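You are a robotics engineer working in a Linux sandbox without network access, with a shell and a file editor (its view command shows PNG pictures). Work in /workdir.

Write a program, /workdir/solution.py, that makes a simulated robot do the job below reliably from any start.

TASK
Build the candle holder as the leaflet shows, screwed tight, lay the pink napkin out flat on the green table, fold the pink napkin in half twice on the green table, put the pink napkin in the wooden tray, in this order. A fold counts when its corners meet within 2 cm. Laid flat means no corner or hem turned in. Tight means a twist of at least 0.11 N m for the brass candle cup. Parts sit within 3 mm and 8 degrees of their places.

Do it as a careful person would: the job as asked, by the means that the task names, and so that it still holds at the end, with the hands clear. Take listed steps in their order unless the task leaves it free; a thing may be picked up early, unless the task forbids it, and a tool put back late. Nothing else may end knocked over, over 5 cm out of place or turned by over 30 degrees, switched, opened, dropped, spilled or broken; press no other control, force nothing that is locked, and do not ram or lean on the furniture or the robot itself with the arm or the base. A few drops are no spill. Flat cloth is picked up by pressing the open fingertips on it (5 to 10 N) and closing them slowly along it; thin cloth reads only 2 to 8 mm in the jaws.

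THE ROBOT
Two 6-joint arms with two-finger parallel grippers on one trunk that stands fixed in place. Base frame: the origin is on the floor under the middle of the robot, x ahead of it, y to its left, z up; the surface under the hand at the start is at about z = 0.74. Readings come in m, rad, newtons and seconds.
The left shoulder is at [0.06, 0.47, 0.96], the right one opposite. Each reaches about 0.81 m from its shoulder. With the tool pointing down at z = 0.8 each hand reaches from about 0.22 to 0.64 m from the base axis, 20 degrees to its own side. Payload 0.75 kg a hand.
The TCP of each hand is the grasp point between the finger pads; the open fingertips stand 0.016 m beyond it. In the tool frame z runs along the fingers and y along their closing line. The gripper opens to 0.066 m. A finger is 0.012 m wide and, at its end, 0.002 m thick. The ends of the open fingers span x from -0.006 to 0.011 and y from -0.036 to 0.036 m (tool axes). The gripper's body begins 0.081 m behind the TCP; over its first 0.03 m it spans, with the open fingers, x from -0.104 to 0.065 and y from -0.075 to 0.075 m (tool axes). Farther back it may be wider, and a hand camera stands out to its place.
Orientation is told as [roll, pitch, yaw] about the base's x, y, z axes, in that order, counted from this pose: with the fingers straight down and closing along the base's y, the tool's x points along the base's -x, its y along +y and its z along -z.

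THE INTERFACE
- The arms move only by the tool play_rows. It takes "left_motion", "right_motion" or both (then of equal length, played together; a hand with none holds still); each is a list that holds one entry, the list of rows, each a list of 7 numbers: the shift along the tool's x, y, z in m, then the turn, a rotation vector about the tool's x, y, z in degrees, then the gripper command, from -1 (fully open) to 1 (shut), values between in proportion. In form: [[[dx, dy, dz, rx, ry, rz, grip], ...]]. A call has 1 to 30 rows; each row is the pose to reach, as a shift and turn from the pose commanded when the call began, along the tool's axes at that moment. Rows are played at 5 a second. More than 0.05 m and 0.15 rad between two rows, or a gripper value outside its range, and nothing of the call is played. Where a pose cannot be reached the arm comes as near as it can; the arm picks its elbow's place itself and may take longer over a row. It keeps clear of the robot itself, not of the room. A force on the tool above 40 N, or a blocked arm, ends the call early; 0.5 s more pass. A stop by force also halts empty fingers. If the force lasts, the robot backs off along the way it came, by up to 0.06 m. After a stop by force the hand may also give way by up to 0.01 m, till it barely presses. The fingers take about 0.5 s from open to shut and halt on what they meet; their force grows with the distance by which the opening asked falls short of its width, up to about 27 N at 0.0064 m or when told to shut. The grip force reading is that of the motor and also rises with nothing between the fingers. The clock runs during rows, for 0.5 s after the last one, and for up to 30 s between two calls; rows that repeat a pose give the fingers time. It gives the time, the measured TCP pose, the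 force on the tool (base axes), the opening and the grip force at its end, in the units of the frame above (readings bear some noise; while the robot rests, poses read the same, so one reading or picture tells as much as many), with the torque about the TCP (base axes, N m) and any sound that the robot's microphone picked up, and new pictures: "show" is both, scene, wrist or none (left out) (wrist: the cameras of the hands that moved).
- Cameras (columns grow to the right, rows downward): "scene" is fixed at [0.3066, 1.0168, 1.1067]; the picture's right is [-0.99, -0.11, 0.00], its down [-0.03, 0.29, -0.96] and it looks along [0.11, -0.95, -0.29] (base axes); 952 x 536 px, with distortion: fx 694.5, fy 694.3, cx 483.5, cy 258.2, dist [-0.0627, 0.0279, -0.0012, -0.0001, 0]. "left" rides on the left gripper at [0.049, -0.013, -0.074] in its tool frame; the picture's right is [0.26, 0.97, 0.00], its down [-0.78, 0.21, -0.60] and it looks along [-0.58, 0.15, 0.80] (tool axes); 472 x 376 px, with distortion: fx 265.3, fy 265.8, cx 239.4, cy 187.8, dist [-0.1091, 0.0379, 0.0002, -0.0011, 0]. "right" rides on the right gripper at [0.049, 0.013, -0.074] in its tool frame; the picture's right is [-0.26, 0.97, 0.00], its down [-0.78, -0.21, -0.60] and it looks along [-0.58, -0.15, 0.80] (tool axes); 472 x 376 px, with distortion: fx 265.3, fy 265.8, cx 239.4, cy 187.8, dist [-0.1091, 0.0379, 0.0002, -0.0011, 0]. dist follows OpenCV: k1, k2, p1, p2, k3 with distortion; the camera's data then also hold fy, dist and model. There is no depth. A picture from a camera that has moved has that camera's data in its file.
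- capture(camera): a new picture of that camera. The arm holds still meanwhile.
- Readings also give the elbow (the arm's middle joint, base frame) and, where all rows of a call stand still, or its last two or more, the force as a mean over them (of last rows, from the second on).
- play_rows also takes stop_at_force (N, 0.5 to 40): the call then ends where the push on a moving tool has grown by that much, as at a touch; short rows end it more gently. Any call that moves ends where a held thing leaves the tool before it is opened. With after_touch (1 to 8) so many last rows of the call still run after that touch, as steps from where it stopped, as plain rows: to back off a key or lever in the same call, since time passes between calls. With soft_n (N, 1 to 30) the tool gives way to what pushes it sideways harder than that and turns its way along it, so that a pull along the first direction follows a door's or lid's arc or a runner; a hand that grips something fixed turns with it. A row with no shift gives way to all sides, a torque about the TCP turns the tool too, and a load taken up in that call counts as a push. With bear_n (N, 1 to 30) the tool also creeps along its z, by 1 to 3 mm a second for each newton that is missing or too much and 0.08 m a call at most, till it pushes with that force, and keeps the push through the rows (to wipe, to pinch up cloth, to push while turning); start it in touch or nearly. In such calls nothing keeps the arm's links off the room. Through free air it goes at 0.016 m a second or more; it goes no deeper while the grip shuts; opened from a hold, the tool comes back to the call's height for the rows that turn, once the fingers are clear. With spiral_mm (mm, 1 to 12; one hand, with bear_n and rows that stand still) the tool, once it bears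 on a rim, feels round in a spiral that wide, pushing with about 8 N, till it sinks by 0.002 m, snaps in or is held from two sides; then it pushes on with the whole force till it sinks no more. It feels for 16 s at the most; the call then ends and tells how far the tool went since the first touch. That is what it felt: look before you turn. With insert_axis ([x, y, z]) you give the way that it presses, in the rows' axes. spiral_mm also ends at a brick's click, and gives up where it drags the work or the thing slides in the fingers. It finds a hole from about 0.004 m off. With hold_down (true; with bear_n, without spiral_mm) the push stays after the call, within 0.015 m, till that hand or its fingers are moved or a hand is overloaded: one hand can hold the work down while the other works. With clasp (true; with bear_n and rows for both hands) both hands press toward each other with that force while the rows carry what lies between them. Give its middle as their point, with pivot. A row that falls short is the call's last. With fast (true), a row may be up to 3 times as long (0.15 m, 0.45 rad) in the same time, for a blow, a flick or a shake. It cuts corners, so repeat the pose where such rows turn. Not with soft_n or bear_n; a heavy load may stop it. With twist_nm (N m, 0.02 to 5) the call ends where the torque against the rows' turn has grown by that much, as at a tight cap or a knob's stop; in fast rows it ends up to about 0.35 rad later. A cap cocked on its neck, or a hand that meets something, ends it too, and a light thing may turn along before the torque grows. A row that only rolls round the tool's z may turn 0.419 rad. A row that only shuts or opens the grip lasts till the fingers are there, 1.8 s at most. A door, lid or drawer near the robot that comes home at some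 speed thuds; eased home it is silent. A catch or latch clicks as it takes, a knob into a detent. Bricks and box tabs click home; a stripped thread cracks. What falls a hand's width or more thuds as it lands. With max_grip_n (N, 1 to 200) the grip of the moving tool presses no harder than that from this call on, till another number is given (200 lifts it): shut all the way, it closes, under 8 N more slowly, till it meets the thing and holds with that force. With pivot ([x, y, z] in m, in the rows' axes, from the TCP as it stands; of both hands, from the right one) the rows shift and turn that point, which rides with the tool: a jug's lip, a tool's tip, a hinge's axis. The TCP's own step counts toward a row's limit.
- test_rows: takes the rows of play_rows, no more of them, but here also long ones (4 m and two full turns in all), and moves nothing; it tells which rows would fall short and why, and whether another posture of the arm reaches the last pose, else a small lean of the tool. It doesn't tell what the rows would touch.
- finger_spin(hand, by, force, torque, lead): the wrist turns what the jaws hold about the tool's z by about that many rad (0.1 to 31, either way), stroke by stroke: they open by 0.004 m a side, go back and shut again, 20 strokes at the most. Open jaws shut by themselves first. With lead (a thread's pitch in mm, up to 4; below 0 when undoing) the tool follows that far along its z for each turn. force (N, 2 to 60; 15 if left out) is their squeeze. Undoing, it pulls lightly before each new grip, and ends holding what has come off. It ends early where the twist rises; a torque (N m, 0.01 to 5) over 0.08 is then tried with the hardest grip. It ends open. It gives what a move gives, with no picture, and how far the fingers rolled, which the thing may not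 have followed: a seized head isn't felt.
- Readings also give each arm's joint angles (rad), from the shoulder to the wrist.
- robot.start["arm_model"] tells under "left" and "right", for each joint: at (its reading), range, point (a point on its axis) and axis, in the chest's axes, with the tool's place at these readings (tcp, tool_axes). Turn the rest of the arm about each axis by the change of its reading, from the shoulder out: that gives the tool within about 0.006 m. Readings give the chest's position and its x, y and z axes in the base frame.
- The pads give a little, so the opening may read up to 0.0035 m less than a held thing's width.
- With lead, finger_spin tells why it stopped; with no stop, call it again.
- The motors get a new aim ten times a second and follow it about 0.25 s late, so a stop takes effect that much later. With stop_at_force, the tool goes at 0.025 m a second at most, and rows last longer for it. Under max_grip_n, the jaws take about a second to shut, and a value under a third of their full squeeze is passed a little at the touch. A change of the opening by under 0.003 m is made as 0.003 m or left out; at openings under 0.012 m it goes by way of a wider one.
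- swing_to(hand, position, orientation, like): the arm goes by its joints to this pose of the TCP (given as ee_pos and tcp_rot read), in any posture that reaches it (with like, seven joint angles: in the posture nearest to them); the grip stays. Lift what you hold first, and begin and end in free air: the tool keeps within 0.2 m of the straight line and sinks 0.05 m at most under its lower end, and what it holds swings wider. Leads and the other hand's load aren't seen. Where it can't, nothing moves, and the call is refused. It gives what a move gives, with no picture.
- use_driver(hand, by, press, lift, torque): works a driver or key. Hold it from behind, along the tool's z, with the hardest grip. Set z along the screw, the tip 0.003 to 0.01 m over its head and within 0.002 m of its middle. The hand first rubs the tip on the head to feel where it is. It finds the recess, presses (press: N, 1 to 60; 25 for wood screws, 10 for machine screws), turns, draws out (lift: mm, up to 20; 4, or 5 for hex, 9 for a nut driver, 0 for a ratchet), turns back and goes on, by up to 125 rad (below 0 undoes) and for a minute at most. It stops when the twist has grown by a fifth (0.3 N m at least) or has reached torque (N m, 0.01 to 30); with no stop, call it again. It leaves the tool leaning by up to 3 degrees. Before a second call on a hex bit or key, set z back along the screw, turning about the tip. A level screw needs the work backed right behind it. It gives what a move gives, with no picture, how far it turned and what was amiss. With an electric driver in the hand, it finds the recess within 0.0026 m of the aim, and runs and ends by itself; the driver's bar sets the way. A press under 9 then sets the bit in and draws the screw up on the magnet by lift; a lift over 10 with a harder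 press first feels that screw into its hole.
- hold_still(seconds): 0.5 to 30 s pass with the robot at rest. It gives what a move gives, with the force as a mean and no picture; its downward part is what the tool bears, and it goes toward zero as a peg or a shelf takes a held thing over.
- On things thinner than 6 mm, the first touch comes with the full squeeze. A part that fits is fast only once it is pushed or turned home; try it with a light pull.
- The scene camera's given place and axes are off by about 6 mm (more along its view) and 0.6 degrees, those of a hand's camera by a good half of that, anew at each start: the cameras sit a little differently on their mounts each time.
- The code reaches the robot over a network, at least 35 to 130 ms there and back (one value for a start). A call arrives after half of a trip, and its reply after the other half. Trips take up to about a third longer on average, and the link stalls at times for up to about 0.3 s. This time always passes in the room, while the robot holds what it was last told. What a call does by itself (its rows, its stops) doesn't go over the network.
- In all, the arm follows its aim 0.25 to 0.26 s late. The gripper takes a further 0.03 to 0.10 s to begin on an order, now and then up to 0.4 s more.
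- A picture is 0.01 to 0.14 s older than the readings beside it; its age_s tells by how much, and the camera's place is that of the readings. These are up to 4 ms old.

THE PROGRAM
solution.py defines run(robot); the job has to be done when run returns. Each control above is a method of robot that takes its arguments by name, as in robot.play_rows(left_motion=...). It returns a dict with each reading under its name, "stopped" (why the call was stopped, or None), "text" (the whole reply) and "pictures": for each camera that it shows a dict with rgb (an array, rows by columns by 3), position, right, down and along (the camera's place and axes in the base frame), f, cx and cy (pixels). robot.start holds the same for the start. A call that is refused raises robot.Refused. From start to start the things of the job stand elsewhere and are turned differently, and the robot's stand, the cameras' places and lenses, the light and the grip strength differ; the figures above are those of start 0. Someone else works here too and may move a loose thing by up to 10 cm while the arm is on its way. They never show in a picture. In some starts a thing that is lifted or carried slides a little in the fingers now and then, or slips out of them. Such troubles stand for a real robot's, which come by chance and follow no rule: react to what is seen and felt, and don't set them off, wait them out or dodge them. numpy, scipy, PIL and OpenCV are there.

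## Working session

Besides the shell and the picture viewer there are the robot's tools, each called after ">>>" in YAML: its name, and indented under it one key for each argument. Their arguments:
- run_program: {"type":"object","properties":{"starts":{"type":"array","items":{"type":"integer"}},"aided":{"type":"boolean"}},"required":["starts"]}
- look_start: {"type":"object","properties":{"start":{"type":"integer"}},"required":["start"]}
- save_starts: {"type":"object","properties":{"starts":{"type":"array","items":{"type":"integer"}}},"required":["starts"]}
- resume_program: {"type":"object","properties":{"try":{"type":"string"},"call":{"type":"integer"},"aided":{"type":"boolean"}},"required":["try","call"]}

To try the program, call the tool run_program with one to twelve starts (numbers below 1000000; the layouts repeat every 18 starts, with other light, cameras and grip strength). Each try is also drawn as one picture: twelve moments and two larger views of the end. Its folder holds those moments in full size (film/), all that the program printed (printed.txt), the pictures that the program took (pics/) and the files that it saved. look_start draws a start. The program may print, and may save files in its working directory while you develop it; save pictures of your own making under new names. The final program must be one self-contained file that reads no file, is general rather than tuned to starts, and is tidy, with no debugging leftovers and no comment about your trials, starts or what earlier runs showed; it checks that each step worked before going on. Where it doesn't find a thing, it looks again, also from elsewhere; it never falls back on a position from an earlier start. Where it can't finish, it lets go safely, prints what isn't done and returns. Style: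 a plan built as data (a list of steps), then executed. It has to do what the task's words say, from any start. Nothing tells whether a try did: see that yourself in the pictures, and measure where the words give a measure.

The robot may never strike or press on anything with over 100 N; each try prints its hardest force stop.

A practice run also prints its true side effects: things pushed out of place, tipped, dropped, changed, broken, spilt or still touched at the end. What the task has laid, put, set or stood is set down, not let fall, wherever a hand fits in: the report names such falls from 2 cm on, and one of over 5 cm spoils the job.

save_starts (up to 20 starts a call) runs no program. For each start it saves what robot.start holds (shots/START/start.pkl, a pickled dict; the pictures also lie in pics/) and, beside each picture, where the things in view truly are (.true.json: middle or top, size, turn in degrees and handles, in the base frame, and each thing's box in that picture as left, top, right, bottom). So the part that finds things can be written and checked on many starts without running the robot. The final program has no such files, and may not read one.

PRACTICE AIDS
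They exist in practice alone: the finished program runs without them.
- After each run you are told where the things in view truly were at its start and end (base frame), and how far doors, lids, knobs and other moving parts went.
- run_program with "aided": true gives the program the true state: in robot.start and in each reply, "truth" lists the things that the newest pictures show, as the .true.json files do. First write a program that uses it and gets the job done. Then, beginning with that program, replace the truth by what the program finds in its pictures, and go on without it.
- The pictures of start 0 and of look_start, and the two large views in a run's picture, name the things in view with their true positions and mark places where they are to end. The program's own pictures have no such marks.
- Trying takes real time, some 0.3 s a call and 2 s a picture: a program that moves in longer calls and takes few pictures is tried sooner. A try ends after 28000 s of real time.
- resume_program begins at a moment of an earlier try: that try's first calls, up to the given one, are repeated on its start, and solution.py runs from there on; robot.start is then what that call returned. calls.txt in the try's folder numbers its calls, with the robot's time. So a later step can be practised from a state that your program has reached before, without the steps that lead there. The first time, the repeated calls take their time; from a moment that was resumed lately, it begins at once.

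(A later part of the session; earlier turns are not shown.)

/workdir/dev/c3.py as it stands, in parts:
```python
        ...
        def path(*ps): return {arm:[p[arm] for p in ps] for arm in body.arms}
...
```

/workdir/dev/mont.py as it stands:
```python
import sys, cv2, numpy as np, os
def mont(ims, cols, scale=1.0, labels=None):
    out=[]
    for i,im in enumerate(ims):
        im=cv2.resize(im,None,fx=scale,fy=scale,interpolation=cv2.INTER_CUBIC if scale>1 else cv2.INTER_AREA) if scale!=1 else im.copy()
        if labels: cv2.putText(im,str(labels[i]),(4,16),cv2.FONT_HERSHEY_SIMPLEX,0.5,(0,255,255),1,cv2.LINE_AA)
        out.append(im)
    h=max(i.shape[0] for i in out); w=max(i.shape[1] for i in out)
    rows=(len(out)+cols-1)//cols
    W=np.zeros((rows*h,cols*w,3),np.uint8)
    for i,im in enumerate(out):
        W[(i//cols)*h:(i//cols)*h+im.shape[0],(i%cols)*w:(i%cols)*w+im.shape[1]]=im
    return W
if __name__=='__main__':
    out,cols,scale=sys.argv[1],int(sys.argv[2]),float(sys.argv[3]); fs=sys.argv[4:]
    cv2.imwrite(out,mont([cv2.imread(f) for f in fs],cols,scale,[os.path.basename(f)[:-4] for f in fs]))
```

>>> run_program:
  starts: [1,2,3,4,6,8,10,11,12,13]
  aided: true

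```text
start 1: the program ran to its end; ended at 41 s after 31 calls; force stops 0; side effects: none; picture: runs/006_start1/film.png
truly, at the start (base frame, m): birch foot middle [0.542, 0.143, 0.769], turned 163.0 degrees; teal leaf collar middle [0.351, 0.387, 0.746], turned -91.0 degrees; red berry ring middle [0.491, 0.278, 0.746], turned 121.0 degrees; brass drip dish middle [0.634, 0.396, 0.745], turned -95.0 degrees; short red candle middle [0.413, 0.245, 0.777], turned -22.0 degrees; brass candle cup middle [0.474, 0.417, 0.755], turned -81.0 degrees; pink napkin middle [0.471, -0.018, 0.754], its own corners [[0.505, 0.012, 0.741], [0.566, -0.045, 0.741], [0.505, -0.158, 0.741], [0.351, 0.044, 0.741]], 36% lying open; green table top [0.605, 0.0, 0.74], turned -90.0 degrees; wooden tray top [0.477, -0.329, 0.745], turned -88.0 degrees; wooden tray middle [0.477, -0.329, 0.754], turned -88.0 degrees
truly, at the end (base frame, m): birch foot middle [0.542, 0.143, 0.769], turned 163.0 degrees; teal leaf collar middle [0.351, 0.387, 0.746], turned -91.0 degrees; red berry ring middle [0.491, 0.278, 0.746], turned 121.0 degrees; brass drip dish middle [0.634, 0.396, 0.745], turned -95.0 degrees; short red candle middle [0.413, 0.245, 0.777], turned -22.0 degrees; brass candle cup middle [0.474, 0.417, 0.755], turned -81.0 degrees; pink napkin middle [0.471, -0.018, 0.754], its own corners [[0.505, 0.012, 0.741], [0.566, -0.045, 0.741], [0.505, -0.158, 0.741], [0.351, 0.044, 0.741]], 36% lying open; green table top [0.605, 0.0, 0.74], turned -90.0 degrees; wooden tray top [0.477, -0.329, 0.745], turned -88.0 degrees; wooden tray middle [0.477, -0.329, 0.754], turned -88.0 degrees; twine roll middle [0.435, -0.6, 0.759], turned -90.0 degrees
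truly, parts that move: brown mailer left inner wall turns from 90 (shut) to 0 (open) degrees: -0 at the start, -0 to -0 on the way, -0 at the end; brown mailer left outer wall turns from 90 (shut) to 0 (open) degrees: -0 at the start, -0 to -0 on the way, -0 at the end; brown mailer left front ear turns from 90 (shut) to 0 (open) degrees: -0 at the start, -0 to -0 on the way, -0 at the end

start 2: the program ran to its end; ended at 41 s after 31 calls; force stops 0; side effects: none; picture: runs/006_start2/film.png
truly, at the start (base frame, m): birch foot middle [0.494, 0.38, 0.769], turned -92.0 degrees; teal leaf collar middle [0.328, 0.376, 0.746], turned 147.0 degrees; red berry ring middle [0.496, 0.157, 0.746], turned -157.0 degrees; brass drip dish middle [0.332, 0.208, 0.745], turned -169.0 degrees; short red candle middle [0.576, 0.413, 0.777], turned 138.0 degrees; brass candle cup middle [0.549, 0.519, 0.755], turned 139.0 degrees; pink napkin middle [0.437, 0.021, 0.758], its own corners [[0.461, 0.062, 0.741], [0.519, 0.013, 0.741], [0.425, -0.079, 0.741], [0.335, 0.081, 0.742]], 30% lying open; green table top [0.555, 0.05, 0.74], turned -90.0 degrees; wooden tray top [0.39, -0.316, 0.745], turned -90.0 degrees; candle holder leaflet middle [0.77, 0.264, 0.873], turned -85.0 degrees; wooden tray middle [0.39, -0.316, 0.754], turned -90.0 degrees
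truly, at the end (base frame, m): birch foot middle [0.494, 0.38, 0.769], turned -92.0 degrees; teal leaf collar middle [0.328, 0.376, 0.746], turned 147.0 degrees; red berry ring middle [0.496, 0.157, 0.746], turned -157.0 degrees; brass drip dish middle [0.332, 0.208, 0.745], turned -169.0 degrees; short red candle middle [0.576, 0.413, 0.777], turned 138.0 degrees; brass candle cup middle [0.549, 0.519, 0.755], turned 139.0 degrees; pink napkin middle [0.437, 0.021, 0.758], its own corners [[0.461, 0.062, 0.741], [0.519, 0.013, 0.741], [0.425, -0.079, 0.741], [0.335, 0.081, 0.742]], 30% lying open; green table top [0.555, 0.05, 0.74], turned -90.0 degrees; wooden tray top [0.39, -0.316, 0.745], turned -90.0 degrees; wooden tray middle [0.39, -0.316, 0.754], turned -90.0 degrees; twine roll middle [0.385, -0.55, 0.759], turned -90.0 degrees
truly, parts that move: brown mailer left inner wall turns from 90 (shut) to 0 (open) degrees: -0 at the start, -0 to -0 on the way, -0 at the end; brown mailer left wall top turns from 90 (shut) to 0 (open) degrees: -0 at the start, -0 to -0 on the way, -0 at the end; brown mailer left outer wall turns from 90 (shut) to 0 (open) degrees: -0 at the start, -0 to -0 on the way, -0 at the end; brown mailer left back ear turns from 90 (shut) to 0 (open) degrees: 0 at the start, 0 to 0 on the way, 0 at the end; brown mailer left front ear turns from 90 (shut) to 0 (open) degrees: -0 at the start, -0 to -0 on the way, -0 at the end; brown mailer left lid wing turns from 90 (shut) to 0 (open) degrees: 0 at the start, 0 to 0 on the way, 0 at the end

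start 3: the program ran to its end; ended at 41 s after 31 calls; force stops 0; side effects: none; picture: runs/006_start3/film.png
truly, at the start (base frame, m): birch foot middle [0.587, 0.34, 0.769], turned -2.0 degrees; teal leaf collar middle [0.454, 0.228, 0.746], turned -114.0 degrees; red berry ring middle [0.567, 0.087, 0.746], turned 49.0 degrees; brass drip dish middle [0.445, 0.102, 0.745], turned -145.0 degrees; short red candle middle [0.449, 0.388, 0.777], turned -85.0 degrees; brass candle cup middle [0.457, 0.333, 0.755], turned 110.0 degrees; pink napkin middle [0.46, -0.018, 0.759], its own corners [[0.499, -0.012, 0.741], [0.526, -0.081, 0.753], [0.409, -0.156, 0.741], [0.419, 0.048, 0.741]], 28% lying open; green table top [0.605, -0.05, 0.74], turned -90.0 degrees; wooden tray top [0.429, -0.394, 0.745], turned -101.0 degrees; wooden tray middle [0.429, -0.394, 0.754], turned -101.0 degrees
truly, at the end (base frame, m): birch foot middle [0.587, 0.34, 0.769], turned -2.0 degrees; teal leaf collar middle [0.454, 0.228, 0.746], turned -114.0 degrees; red berry ring middle [0.567, 0.087, 0.746], turned 49.0 degrees; brass drip dish middle [0.445, 0.102, 0.745], turned -145.0 degrees; short red candle middle [0.449, 0.388, 0.777], turned -85.0 degrees; brass candle cup middle [0.457, 0.333, 0.755], turned 110.0 degrees; pink napkin middle [0.46, -0.018, 0.759], its own corners [[0.499, -0.012, 0.741], [0.526, -0.081, 0.753], [0.409, -0.156, 0.741], [0.419, 0.048, 0.741]], 28% lying open; green table top [0.605, -0.05, 0.74], turned -90.0 degrees; wooden tray top [0.429, -0.394, 0.745], turned -101.0 degrees; wooden tray middle [0.429, -0.394, 0.754], turned -101.0 degrees
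truly, parts that move: brown mailer left inner wall turns from 90 (shut) to 0 (open) degrees: -0 at the start, -0 to -0 on the way, -0 at the end

start 4: the program ran to its end; ended at 40 s after 31 calls; force stops 0; side effects: none; picture: runs/006_start4/film.png
truly, at the start (base frame, m): birch foot middle [0.448, 0.24, 0.769], turned 80.0 degrees; teal leaf collar middle [0.333, 0.472, 0.746], turned 74.0 degrees; red berry ring middle [0.464, 0.46, 0.746], turned 24.0 degrees; brass drip dish middle [0.306, 0.241, 0.745], turned 159.0 degrees; short red candle middle [0.473, 0.379, 0.777], turned -174.0 degrees; brass candle cup middle [0.539, 0.205, 0.755], turned -31.0 degrees; pink napkin middle [0.377, 0.057, 0.755], its own corners [[0.406, 0.096, 0.741], [0.459, 0.038, 0.744], [0.405, -0.079, 0.741], [0.29, 0.142, 0.741]], 33% lying open; green table top [0.555, 0.05, 0.74], turned -90.0 degrees; wooden tray top [0.514, -0.271, 0.745], turned -104.0 degrees; wooden tray middle [0.514, -0.271, 0.754], turned -104.0 degrees; candle holder leaflet middle [0.766, 0.241, 0.873], turned -82.0 degrees
truly, at the end (base frame, m): birch foot middle [0.448, 0.24, 0.769], turned 80.0 degrees; teal leaf collar middle [0.333, 0.472, 0.746], turned 74.0 degrees; red berry ring middle [0.464, 0.46, 0.746], turned 24.0 degrees; brass drip dish middle [0.306, 0.241, 0.745], turned 159.0 degrees; short red candle middle [0.473, 0.379, 0.777], turned -174.0 degrees; brass candle cup middle [0.539, 0.205, 0.755], turned -31.0 degrees; pink napkin middle [0.377, 0.057, 0.755], its own corners [[0.406, 0.096, 0.741], [0.459, 0.038, 0.744], [0.405, -0.079, 0.741], [0.29, 0.142, 0.741]], 33% lying open; green table top [0.555, 0.05, 0.74], turned -90.0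 degrees; wooden tray top [0.514, -0.271, 0.745], turned -104.0 degrees; wooden tray middle [0.514, -0.271, 0.754], turned -104.0 degrees
truly, parts that move: brown mailer left inner wall turns from 90 (shut) to 0 (open) degrees: -0 at the start, -0 to -0 on the way, -0 at the end; brown mailer left wall top turns from 90 (shut) to 0 (open) degrees: -0 at the start, -0 to -0 on the way, -0 at the end; brown mailer left outer wall turns from 90 (shut) to 0 (open) degrees: -0 at the start, -0 to -0 on the way, -0 at the end; brown mailer left back ear turns from 90 (shut) to 0 (open) degrees: 0 at the start, 0 to 0 on the way, 0 at the end; brown mailer left lid wing turns from 90 (shut) to 0 (open) degrees: 0 at the start, 0 to 0 on the way, 0 at the end

start 6: the program ran to its end; ended at 39 s after 31 calls; force stops 0; side effects: none; picture: runs/006_start6/film.png
truly, at the start (base frame, m): birch foot middle [0.39, 0.253, 0.769], turned -79.0 degrees; teal leaf collar middle [0.25, 0.284, 0.746], turned -81.0 degrees; red berry ring middle [0.466, 0.056, 0.746], turned 14.0 degrees; brass drip dish middle [0.333, 0.105, 0.745], turned -177.0 degrees; short red candle middle [0.484, 0.171, 0.777], turned -26.0 degrees; brass candle cup middle [0.436, 0.392, 0.755], turned 123.0 degrees; pink napkin middle [0.427, -0.026, 0.758], its own corners [[0.476, 0.001, 0.74], [0.49, -0.053, 0.752], [0.463, -0.104, 0.752], [0.35, 0.053, 0.741]], 27% lying open; green table top [0.505, -0.05, 0.74], turned -90.0 degrees; wooden tray top [0.431, -0.39, 0.745], turned -91.0 degrees; candle holder leaflet middle [0.677, 0.095, 0.873], turned -74.0 degrees; wooden tray middle [0.431, -0.39, 0.754], turned -91.0 degrees
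truly, at the end (base frame, m): birch foot middle [0.39, 0.253, 0.769], turned -79.0 degrees; teal leaf collar middle [0.25, 0.284, 0.746], turned -81.0 degrees; red berry ring middle [0.466, 0.056, 0.746], turned 14.0 degrees; brass drip dish middle [0.333, 0.105, 0.745], turned -177.0 degrees; short red candle middle [0.484, 0.171, 0.777], turned -26.0 degrees; brass candle cup middle [0.436, 0.392, 0.755], turned 123.0 degrees; pink napkin middle [0.427, -0.026, 0.758], its own corners [[0.476, 0.001, 0.74], [0.49, -0.053, 0.752], [0.463, -0.104, 0.752], [0.35, 0.053, 0.741]], 27% lying open; green table top [0.505, -0.05, 0.74], turned -90.0 degrees; wooden tray top [0.431, -0.39, 0.745], turned -91.0 degrees; wooden tray middle [0.431, -0.39, 0.754], turned -91.0 degrees
truly, parts that move: light switch rocker turns from -7 (shut) to 7 (open) degrees: 7 at the start, 7 to 7 on the way, 7 at the end

start 8: the program ran to its end; ended at 40 s after 31 calls; force stops 0; side effects: none; picture: runs/006_start8/film.png
truly, at the start (base frame, m): birch foot middle [0.457, 0.055, 0.769], turned -153.0 degrees; teal leaf collar middle [0.311, 0.305, 0.746], turned -101.0 degrees; red berry ring middle [0.562, 0.299, 0.746], turned 172.0 degrees; brass drip dish middle [0.446, 0.27, 0.745], turned -42.0 degrees; short red candle middle [0.33, 0.073, 0.777], turned 80.0 degrees; brass candle cup middle [0.35, 0.183, 0.755], turned 28.0 degrees; pink napkin middle [0.396, -0.125, 0.755], its own corners [[0.437, -0.086, 0.741], [0.496, -0.144, 0.756], [0.392, -0.232, 0.741], [0.307, -0.022, 0.741]], 36% lying open; green table top [0.555, -0.1, 0.74], turned -90.0 degrees; wooden tray top [0.446, -0.436, 0.745], turned -89.0 degrees; wooden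 tray middle [0.446, -0.436, 0.754], turned -89.0 degrees
truly, at the end (base frame, m): birch foot middle [0.457, 0.055, 0.769], turned -153.0 degrees; teal leaf collar middle [0.311, 0.305, 0.746], turned -101.0 degrees; red berry ring middle [0.562, 0.299, 0.746], turned 172.0 degrees; brass drip dish middle [0.446, 0.27, 0.745], turned -42.0 degrees; short red candle middle [0.33, 0.073, 0.777], turned 80.0 degrees; brass candle cup middle [0.35, 0.183, 0.755], turned 28.0 degrees; pink napkin middle [0.396, -0.125, 0.755], its own corners [[0.437, -0.086, 0.741], [0.496, -0.144, 0.756], [0.392, -0.232, 0.741], [0.307, -0.022, 0.741]], 36% lying open; green table top [0.555, -0.1, 0.74], turned -90.0 degrees; wooden tray top [0.446, -0.436, 0.745], turned -89.0 degrees; wooden tray middle [0.446, -0.436, 0.754], turned -89.0 degrees

start 10: the program ran to its end; ended at 4 s after 4 calls; force stops 0; side effects: none; picture: runs/006_start10/film.png
truly, at the start (base frame, m): birch foot middle [0.574, 0.315, 0.769], turned -164.0 degrees; teal leaf collar middle [0.431, 0.376, 0.746], turned 162.0 degrees; red berry ring middle [0.436, 0.103, 0.746], turned -8.0 degrees; brass drip dish middle [0.527, 0.15, 0.745], turned 38.0 degrees; short red candle middle [0.574, 0.402, 0.777], turned 102.0 degrees; brass candle cup middle [0.698, 0.291, 0.755], turned -62.0 degrees; pink napkin middle [0.468, -0.088, 0.756], its own corners [[0.503, -0.055, 0.741], [0.55, -0.125, 0.741], [0.458, -0.247, 0.741], [0.368, -0.022, 0.741]], 35% lying open; green table top [0.655, -0.05, 0.74], turned -90.0 degrees; wooden tray top [0.567, -0.385, 0.745], turned -102.0 degrees; wooden tray middle [0.567, -0.385, 0.754], turned -102.0 degrees
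truly, at the end (base frame, m): birch foot middle [0.574, 0.315, 0.769], turned -164.0 degrees; teal leaf collar middle [0.431, 0.376, 0.746], turned 162.0 degrees; red berry ring middle [0.436, 0.103, 0.746], turned -8.0 degrees; brass drip dish middle [0.527, 0.15, 0.745], turned 38.0 degrees; short red candle middle [0.574, 0.402, 0.777], turned 102.0 degrees; brass candle cup middle [0.698, 0.291, 0.755], turned -62.0 degrees; pink napkin middle [0.468, -0.088, 0.756], its own corners [[0.503, -0.055, 0.741], [0.55, -0.125, 0.741], [0.458, -0.247, 0.741], [0.368, -0.022, 0.741]], 35% lying open; green table top [0.655, -0.05, 0.74], turned -90.0 degrees; wooden tray top [0.567, -0.385, 0.745], turned -102.0 degrees; wooden tray middle [0.567, -0.385, 0.754], turned -102.0 degrees

start 11: the program ran to its end; ended at 4 s after 4 calls; force stops 0; side effects: none; picture: runs/006_start11/film.png
truly, at the start (base frame, m): birch foot middle [0.439, 0.361, 0.769], turned 174.0 degrees; teal leaf collar middle [0.303, 0.368, 0.746], turned 88.0 degrees; red berry ring middle [0.379, 0.206, 0.746], turned 72.0 degrees; brass drip dish middle [0.559, 0.246, 0.745], turned 171.0 degrees; short red candle middle [0.303, 0.463, 0.777], turned 33.0 degrees; brass candle cup middle [0.573, 0.148, 0.755], turned 120.0 degrees; pink napkin middle [0.395, 0.024, 0.756], its own corners [[0.436, 0.031, 0.741], [0.473, -0.026, 0.748], [0.392, -0.087, 0.741], [0.309, 0.135, 0.741]], 31% lying open; green table top [0.555, 0.0, 0.74], turned -90.0 degrees; wooden tray top [0.422, -0.355, 0.745], turned -86.0 degrees; wooden tray middle [0.422, -0.355, 0.754], turned -86.0 degrees
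truly, at the end (base frame, m): birch foot middle [0.439, 0.361, 0.769], turned 174.0 degrees; teal leaf collar middle [0.303, 0.368, 0.746], turned 88.0 degrees; red berry ring middle [0.379, 0.206, 0.746], turned 72.0 degrees; brass drip dish middle [0.559, 0.246, 0.745], turned 171.0 degrees; short red candle middle [0.303, 0.463, 0.777], turned 33.0 degrees; brass candle cup middle [0.573, 0.148, 0.755], turned 120.0 degrees; pink napkin middle [0.395, 0.024, 0.756], its own corners [[0.436, 0.031, 0.741], [0.473, -0.026, 0.748], [0.392, -0.087, 0.741], [0.309, 0.135, 0.741]], 31% lying open; green table top [0.555, 0.0, 0.74], turned -90.0 degrees; wooden tray top [0.422, -0.355, 0.745], turned -86.0 degrees; wooden tray middle [0.422, -0.355, 0.754], turned -86.0 degrees

start 12: the program ran to its end; ended at 41 s after 31 calls; force stops 0; side effects: none; picture: runs/006_start12/film.png
truly, at the start (base frame, m): birch foot middle [0.391, 0.404, 0.769], turned 174.0 degrees; teal leaf collar middle [0.595, 0.418, 0.746], turned -109.0 degrees; red berry ring middle [0.554, 0.164, 0.746], turned -48.0 degrees; brass drip dish middle [0.466, 0.51, 0.745], turned -7.0 degrees; short red candle middle [0.305, 0.396, 0.777], turned -42.0 degrees; brass candle cup middle [0.479, 0.439, 0.755], turned -90.0 degrees; pink napkin middle [0.43, 0.069, 0.757], its own corners [[0.481, 0.059, 0.741], [0.511, 0.013, 0.747], [0.474, 0.011, 0.771], [0.35, 0.174, 0.744]], 30% lying open; green table top [0.555, 0.1, 0.74], turned -90.0 degrees; wooden tray top [0.467, -0.23, 0.745], turned -76.0 degrees; wooden tray middle [0.467, -0.23, 0.754], turned -76.0 degrees
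truly, at the end (base frame, m): birch foot middle [0.391, 0.404, 0.769], turned 174.0 degrees; teal leaf collar middle [0.595, 0.418, 0.746], turned -109.0 degrees; red berry ring middle [0.554, 0.164, 0.746], turned -48.0 degrees; brass drip dish middle [0.466, 0.51, 0.745], turned -7.0 degrees; short red candle middle [0.305, 0.396, 0.777], turned -42.0 degrees; brass candle cup middle [0.479, 0.439, 0.755], turned -90.0 degrees; pink napkin middle [0.43, 0.069, 0.757], its own corners [[0.481, 0.059, 0.741], [0.511, 0.013, 0.747], [0.474, 0.011, 0.771], [0.35, 0.174, 0.744]], 30% lying open; green table top [0.555, 0.1, 0.74], turned -90.0 degrees; wooden tray top [0.467, -0.23, 0.745], turned -76.0 degrees; wooden tray middle [0.467, -0.23, 0.754], turned -76.0 degrees; twine roll middle [0.385, -0.5, 0.759], turned -90.0 degrees
truly, parts that move: brown mailer left inner wall turns from 90 (shut) to 0 (open) degrees: -0 at the start, -0 to -0 on the way, -0 at the end; brown mailer left wall top turns from 90 (shut) to 0 (open) degrees: -0 at the start, -0 to -0 on the way, -0 at the end; brown mailer left outer wall turns from 90 (shut) to 0 (open) degrees: -0 at the start, -0 to -0 on the way, -0 at the end; brown mailer left front ear turns from 90 (shut) to 0 (open) degrees: -0 at the start, -0 to -0 on the way, -0 at the end; brown mailer left back ear turns from 90 (shut) to 0 (open) degrees: 0 at the start, 0 to 0 on the way, 0 at the end; brown mailer left lid wing turns from 90 (shut) to 0 (open) degrees: 0 at the start, 0 to 0 on the way, 0 at the end; brown mailer front wall turns from 90 (shut) to 0 (open) degrees: 0 at the start, 0 to 0 on the way, 0 at the end

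start 13: the program ran to its end; ended at 3 s after 4 calls; force stops 0; side effects: none; picture: runs/006_start13/film.png
truly, at the start (base frame, m): birch foot middle [0.528, 0.526, 0.769], turned -125.0 degrees; teal leaf collar middle [0.362, 0.512, 0.746], turned 64.0 degrees; red berry ring middle [0.465, 0.328, 0.746], turned 173.0 degrees; brass drip dish middle [0.369, 0.298, 0.745], turned 163.0 degrees; short red candle middle [0.575, 0.21, 0.777], turned -12.0 degrees; brass candle cup middle [0.598, 0.317, 0.755], turned -51.0 degrees; pink napkin middle [0.385, 0.081, 0.755], its own corners [[0.416, 0.125, 0.741], [0.468, 0.048, 0.741], [0.415, -0.065, 0.741], [0.269, 0.148, 0.741]], 36% lying open; green table top [0.555, 0.1, 0.74], turned -90.0 degrees; wooden tray top [0.528, -0.218, 0.745], turned -97.0 degrees; wooden tray middle [0.528, -0.218, 0.754], turned -97.0 degrees; candle holder leaflet middle [0.771, 0.312, 0.873], turned -94.0 degrees
truly, at the end (base frame, m): birch foot middle [0.528, 0.526, 0.769], turned -125.0 degrees; teal leaf collar middle [0.362, 0.512, 0.746], turned 64.0 degrees; red berry ring middle [0.465, 0.328, 0.746], turned 173.0 degrees; brass drip dish middle [0.369, 0.298, 0.745], turned 163.0 degrees; short red candle middle [0.575, 0.21, 0.777], turned -12.0 degrees; brass candle cup middle [0.598, 0.317, 0.755], turned -51.0 degrees; pink napkin middle [0.385, 0.081, 0.755], its own corners [[0.416, 0.125, 0.741], [0.468, 0.048, 0.741], [0.415, -0.065, 0.741], [0.269, 0.148, 0.741]], 36% lying open; green table top [0.555, 0.1, 0.74], turned -90.0 degrees; wooden tray top [0.528, -0.218, 0.745], turned -97.0 degrees; wooden tray middle [0.528, -0.218, 0.754], turned -97.0 degrees
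```

```bash
cd /workdir; for s in 1 2 3 4 6 8 10 11 12 13; do echo == $s $(grep -v '^  \[' runs/006_start$s/dev.txt | grep -v '^\[' | sed 's/\[\[.*\]\]//' | cut -c1-100); done; grep play_rows runs/006_start1/dev.txt | cut -c1-200 | tail -4
python3 - <<'E'
import sys,glob,cv2; sys.path.insert(0,'dev')
from mont import mont
S=[1,2,3,4,6,8,10,11,12,13]
cv2.imwrite('v/a.png',mont([cv2.imread(sorted(glob.glob(f'runs/006_start{s}/nap*.png'))[0])[110:490,110:490] for s in S],5,1,S))
E
```

```text
== 1 cal 319 0.9327676240208878 [0.2971 0.3725] LOOK 0.366 0.36 0.795 [np.float64(0.75), np.float64(0.43), np.float64(0.14), np.float64(0.02)] PAIR [0.343 0.0338] 0.425441515409216 [ 0.507 -0.1598] 0.7461000251083301 arc 0.3 gap 0.003562033859695085 1 1
== 2 cal 282 0.959709911361805 [0.3004 0.411 ] LOOK 0.305 0.3 0.811 [np.float64(0.88), np.float64(0.15), np.float64(0.04), np.float64(0.02)] PAIR [0.3309 0.0763] 0.883379243706762 [ 0.45 -0.1138] 0.15379450975589742 arc 0.268 gap 0.00446049872673758 1 0
== 3 cal 264 0.9229651162790697 [0.2946 0.3852] LOOK 0.286 0.28 0.801 [np.float64(0.64), np.float64(0.4), np.float64(0.09), np.float64(0.03)] PAIR [0.4137 0.0657] 0.39508445089699396 [ 0.4122 -0.1579] 0.6430810349012351 arc 0.263 gap -0.020511045146629034 1 1
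== 4 cal 215 0.9375 [0.3093 0.4173] LOOK 0.33 0.33 0.798 [np.float64(0.89), np.float64(0.54), np.float64(0.05), np.float64(0.05)] PAIR [0.2845 0.1442] 0.8862234242557347 [ 0.3986 -0.0714] 0.5449624733355778 arc 0.314 gap 0.0035227229035813545 1 0
== 6 cal 308 0.9360505973295854 [0.3132 0.3555] LOOK 0.277 0.27 0.8 [np.float64(0.86), np.float64(0.45), np.float64(0.34), np.float64(0.24)] PAIR [0.3465 0.0522] 0.8604096578060959 [ 0.4303 -0.1349] 0.24306322987387904 arc 0.258 gap -0.013991933887118321 1 1
== 8 cal 228 0.9168831168831169 [0.304 0.3606] LOOK 0.37 0.36 0.787 [np.float64(0.94), np.float64(0.23), np.float64(0.2), np.float64(0.02)] PAIR [ 0.3071 -0.0259] 0.9399475178920692 [ 0.415 -0.2493] 0.015196030795131687 arc 0.325 gap 0.0022046744801358653 1 0
== 10 LOOK 0.354 0.35 0.8 [np.float64(0.85), np.float64(0.32), np.float64(0.2), np.float64(0.01)] PAIR [ 0.3776 -0.0108] 0.3224408818542025 [ 0.4564 -0.2499] 0.8525564404543673 arc 0.293 gap 0.003013059936871648 0 1
== 11 LOOK 0.295 0.31 0.796 [np.float64(0.92), np.float64(0.45), np.float64(0.24), np.float64(0.01)] PAIR [0.3019 0.1326] 0.9151505353764525 [ 0.3952 -0.0846] 0.44601239779949486 arc 0.279 gap -0.0006340958398046437 1 1
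== 12 cal 309 0.9438700147710487 [0.2963 0.4116] LOOK 0.282 0.3 0.794 [np.float64(0.84), np.float64(0.32), np.float64(0.22), np.float64(0.19)] PAIR [0.3426 0.1713] 0.8402316923384625 [ 0.4306 -0.0322] 0.3229345243610461 arc 0.271 no opts
== 13 LOOK 0.365 0.36 0.794 [np.float64(0.93), np.float64(0.92), np.float64(0.31), np.float64(0.18)] PAIR [0.2707 0.1431] 0.9166564581375001 [ 0.4177 -0.0666] 0.9280922246318184 arc 0.303 gap -0.0008971107493404712 1 1
  [23] t=26.3 rt=56 play_rows  r:6 [0.3999, 0.0511, 0.9392] F[-7.6, -10.5, -0.4] Tz-0.12 w0.066 
  [25] t=29.6 rt=61 play_rows  r:13 [0.401, -0.0995, 0.9194] F[-6.9, -6.3, -1.3] Tz0.12 w0.066 
  [27] t=32.1 rt=66 play_rows  l:9 [0.3008, 0.4188, 1.0125] F[6.9, -2.5, 2.6] Tz0.12 w0.066 r:9 [0.3008, -0.4182, 1.0084] F[5.4, 1.0, 2.1] Tz-0.11 w0.066 
  [29] t=40.9 rt=93 play_rows  l:11 [0.3081, 0.229, 1.0182] F[-5.9, 6.4, -3.7] Tz0.12 w0.066 r:11 [0.3112, -0.2575, 1.0171] F[-4.5, -5.8, -3.9] Tz-0.13 w0.066 
```

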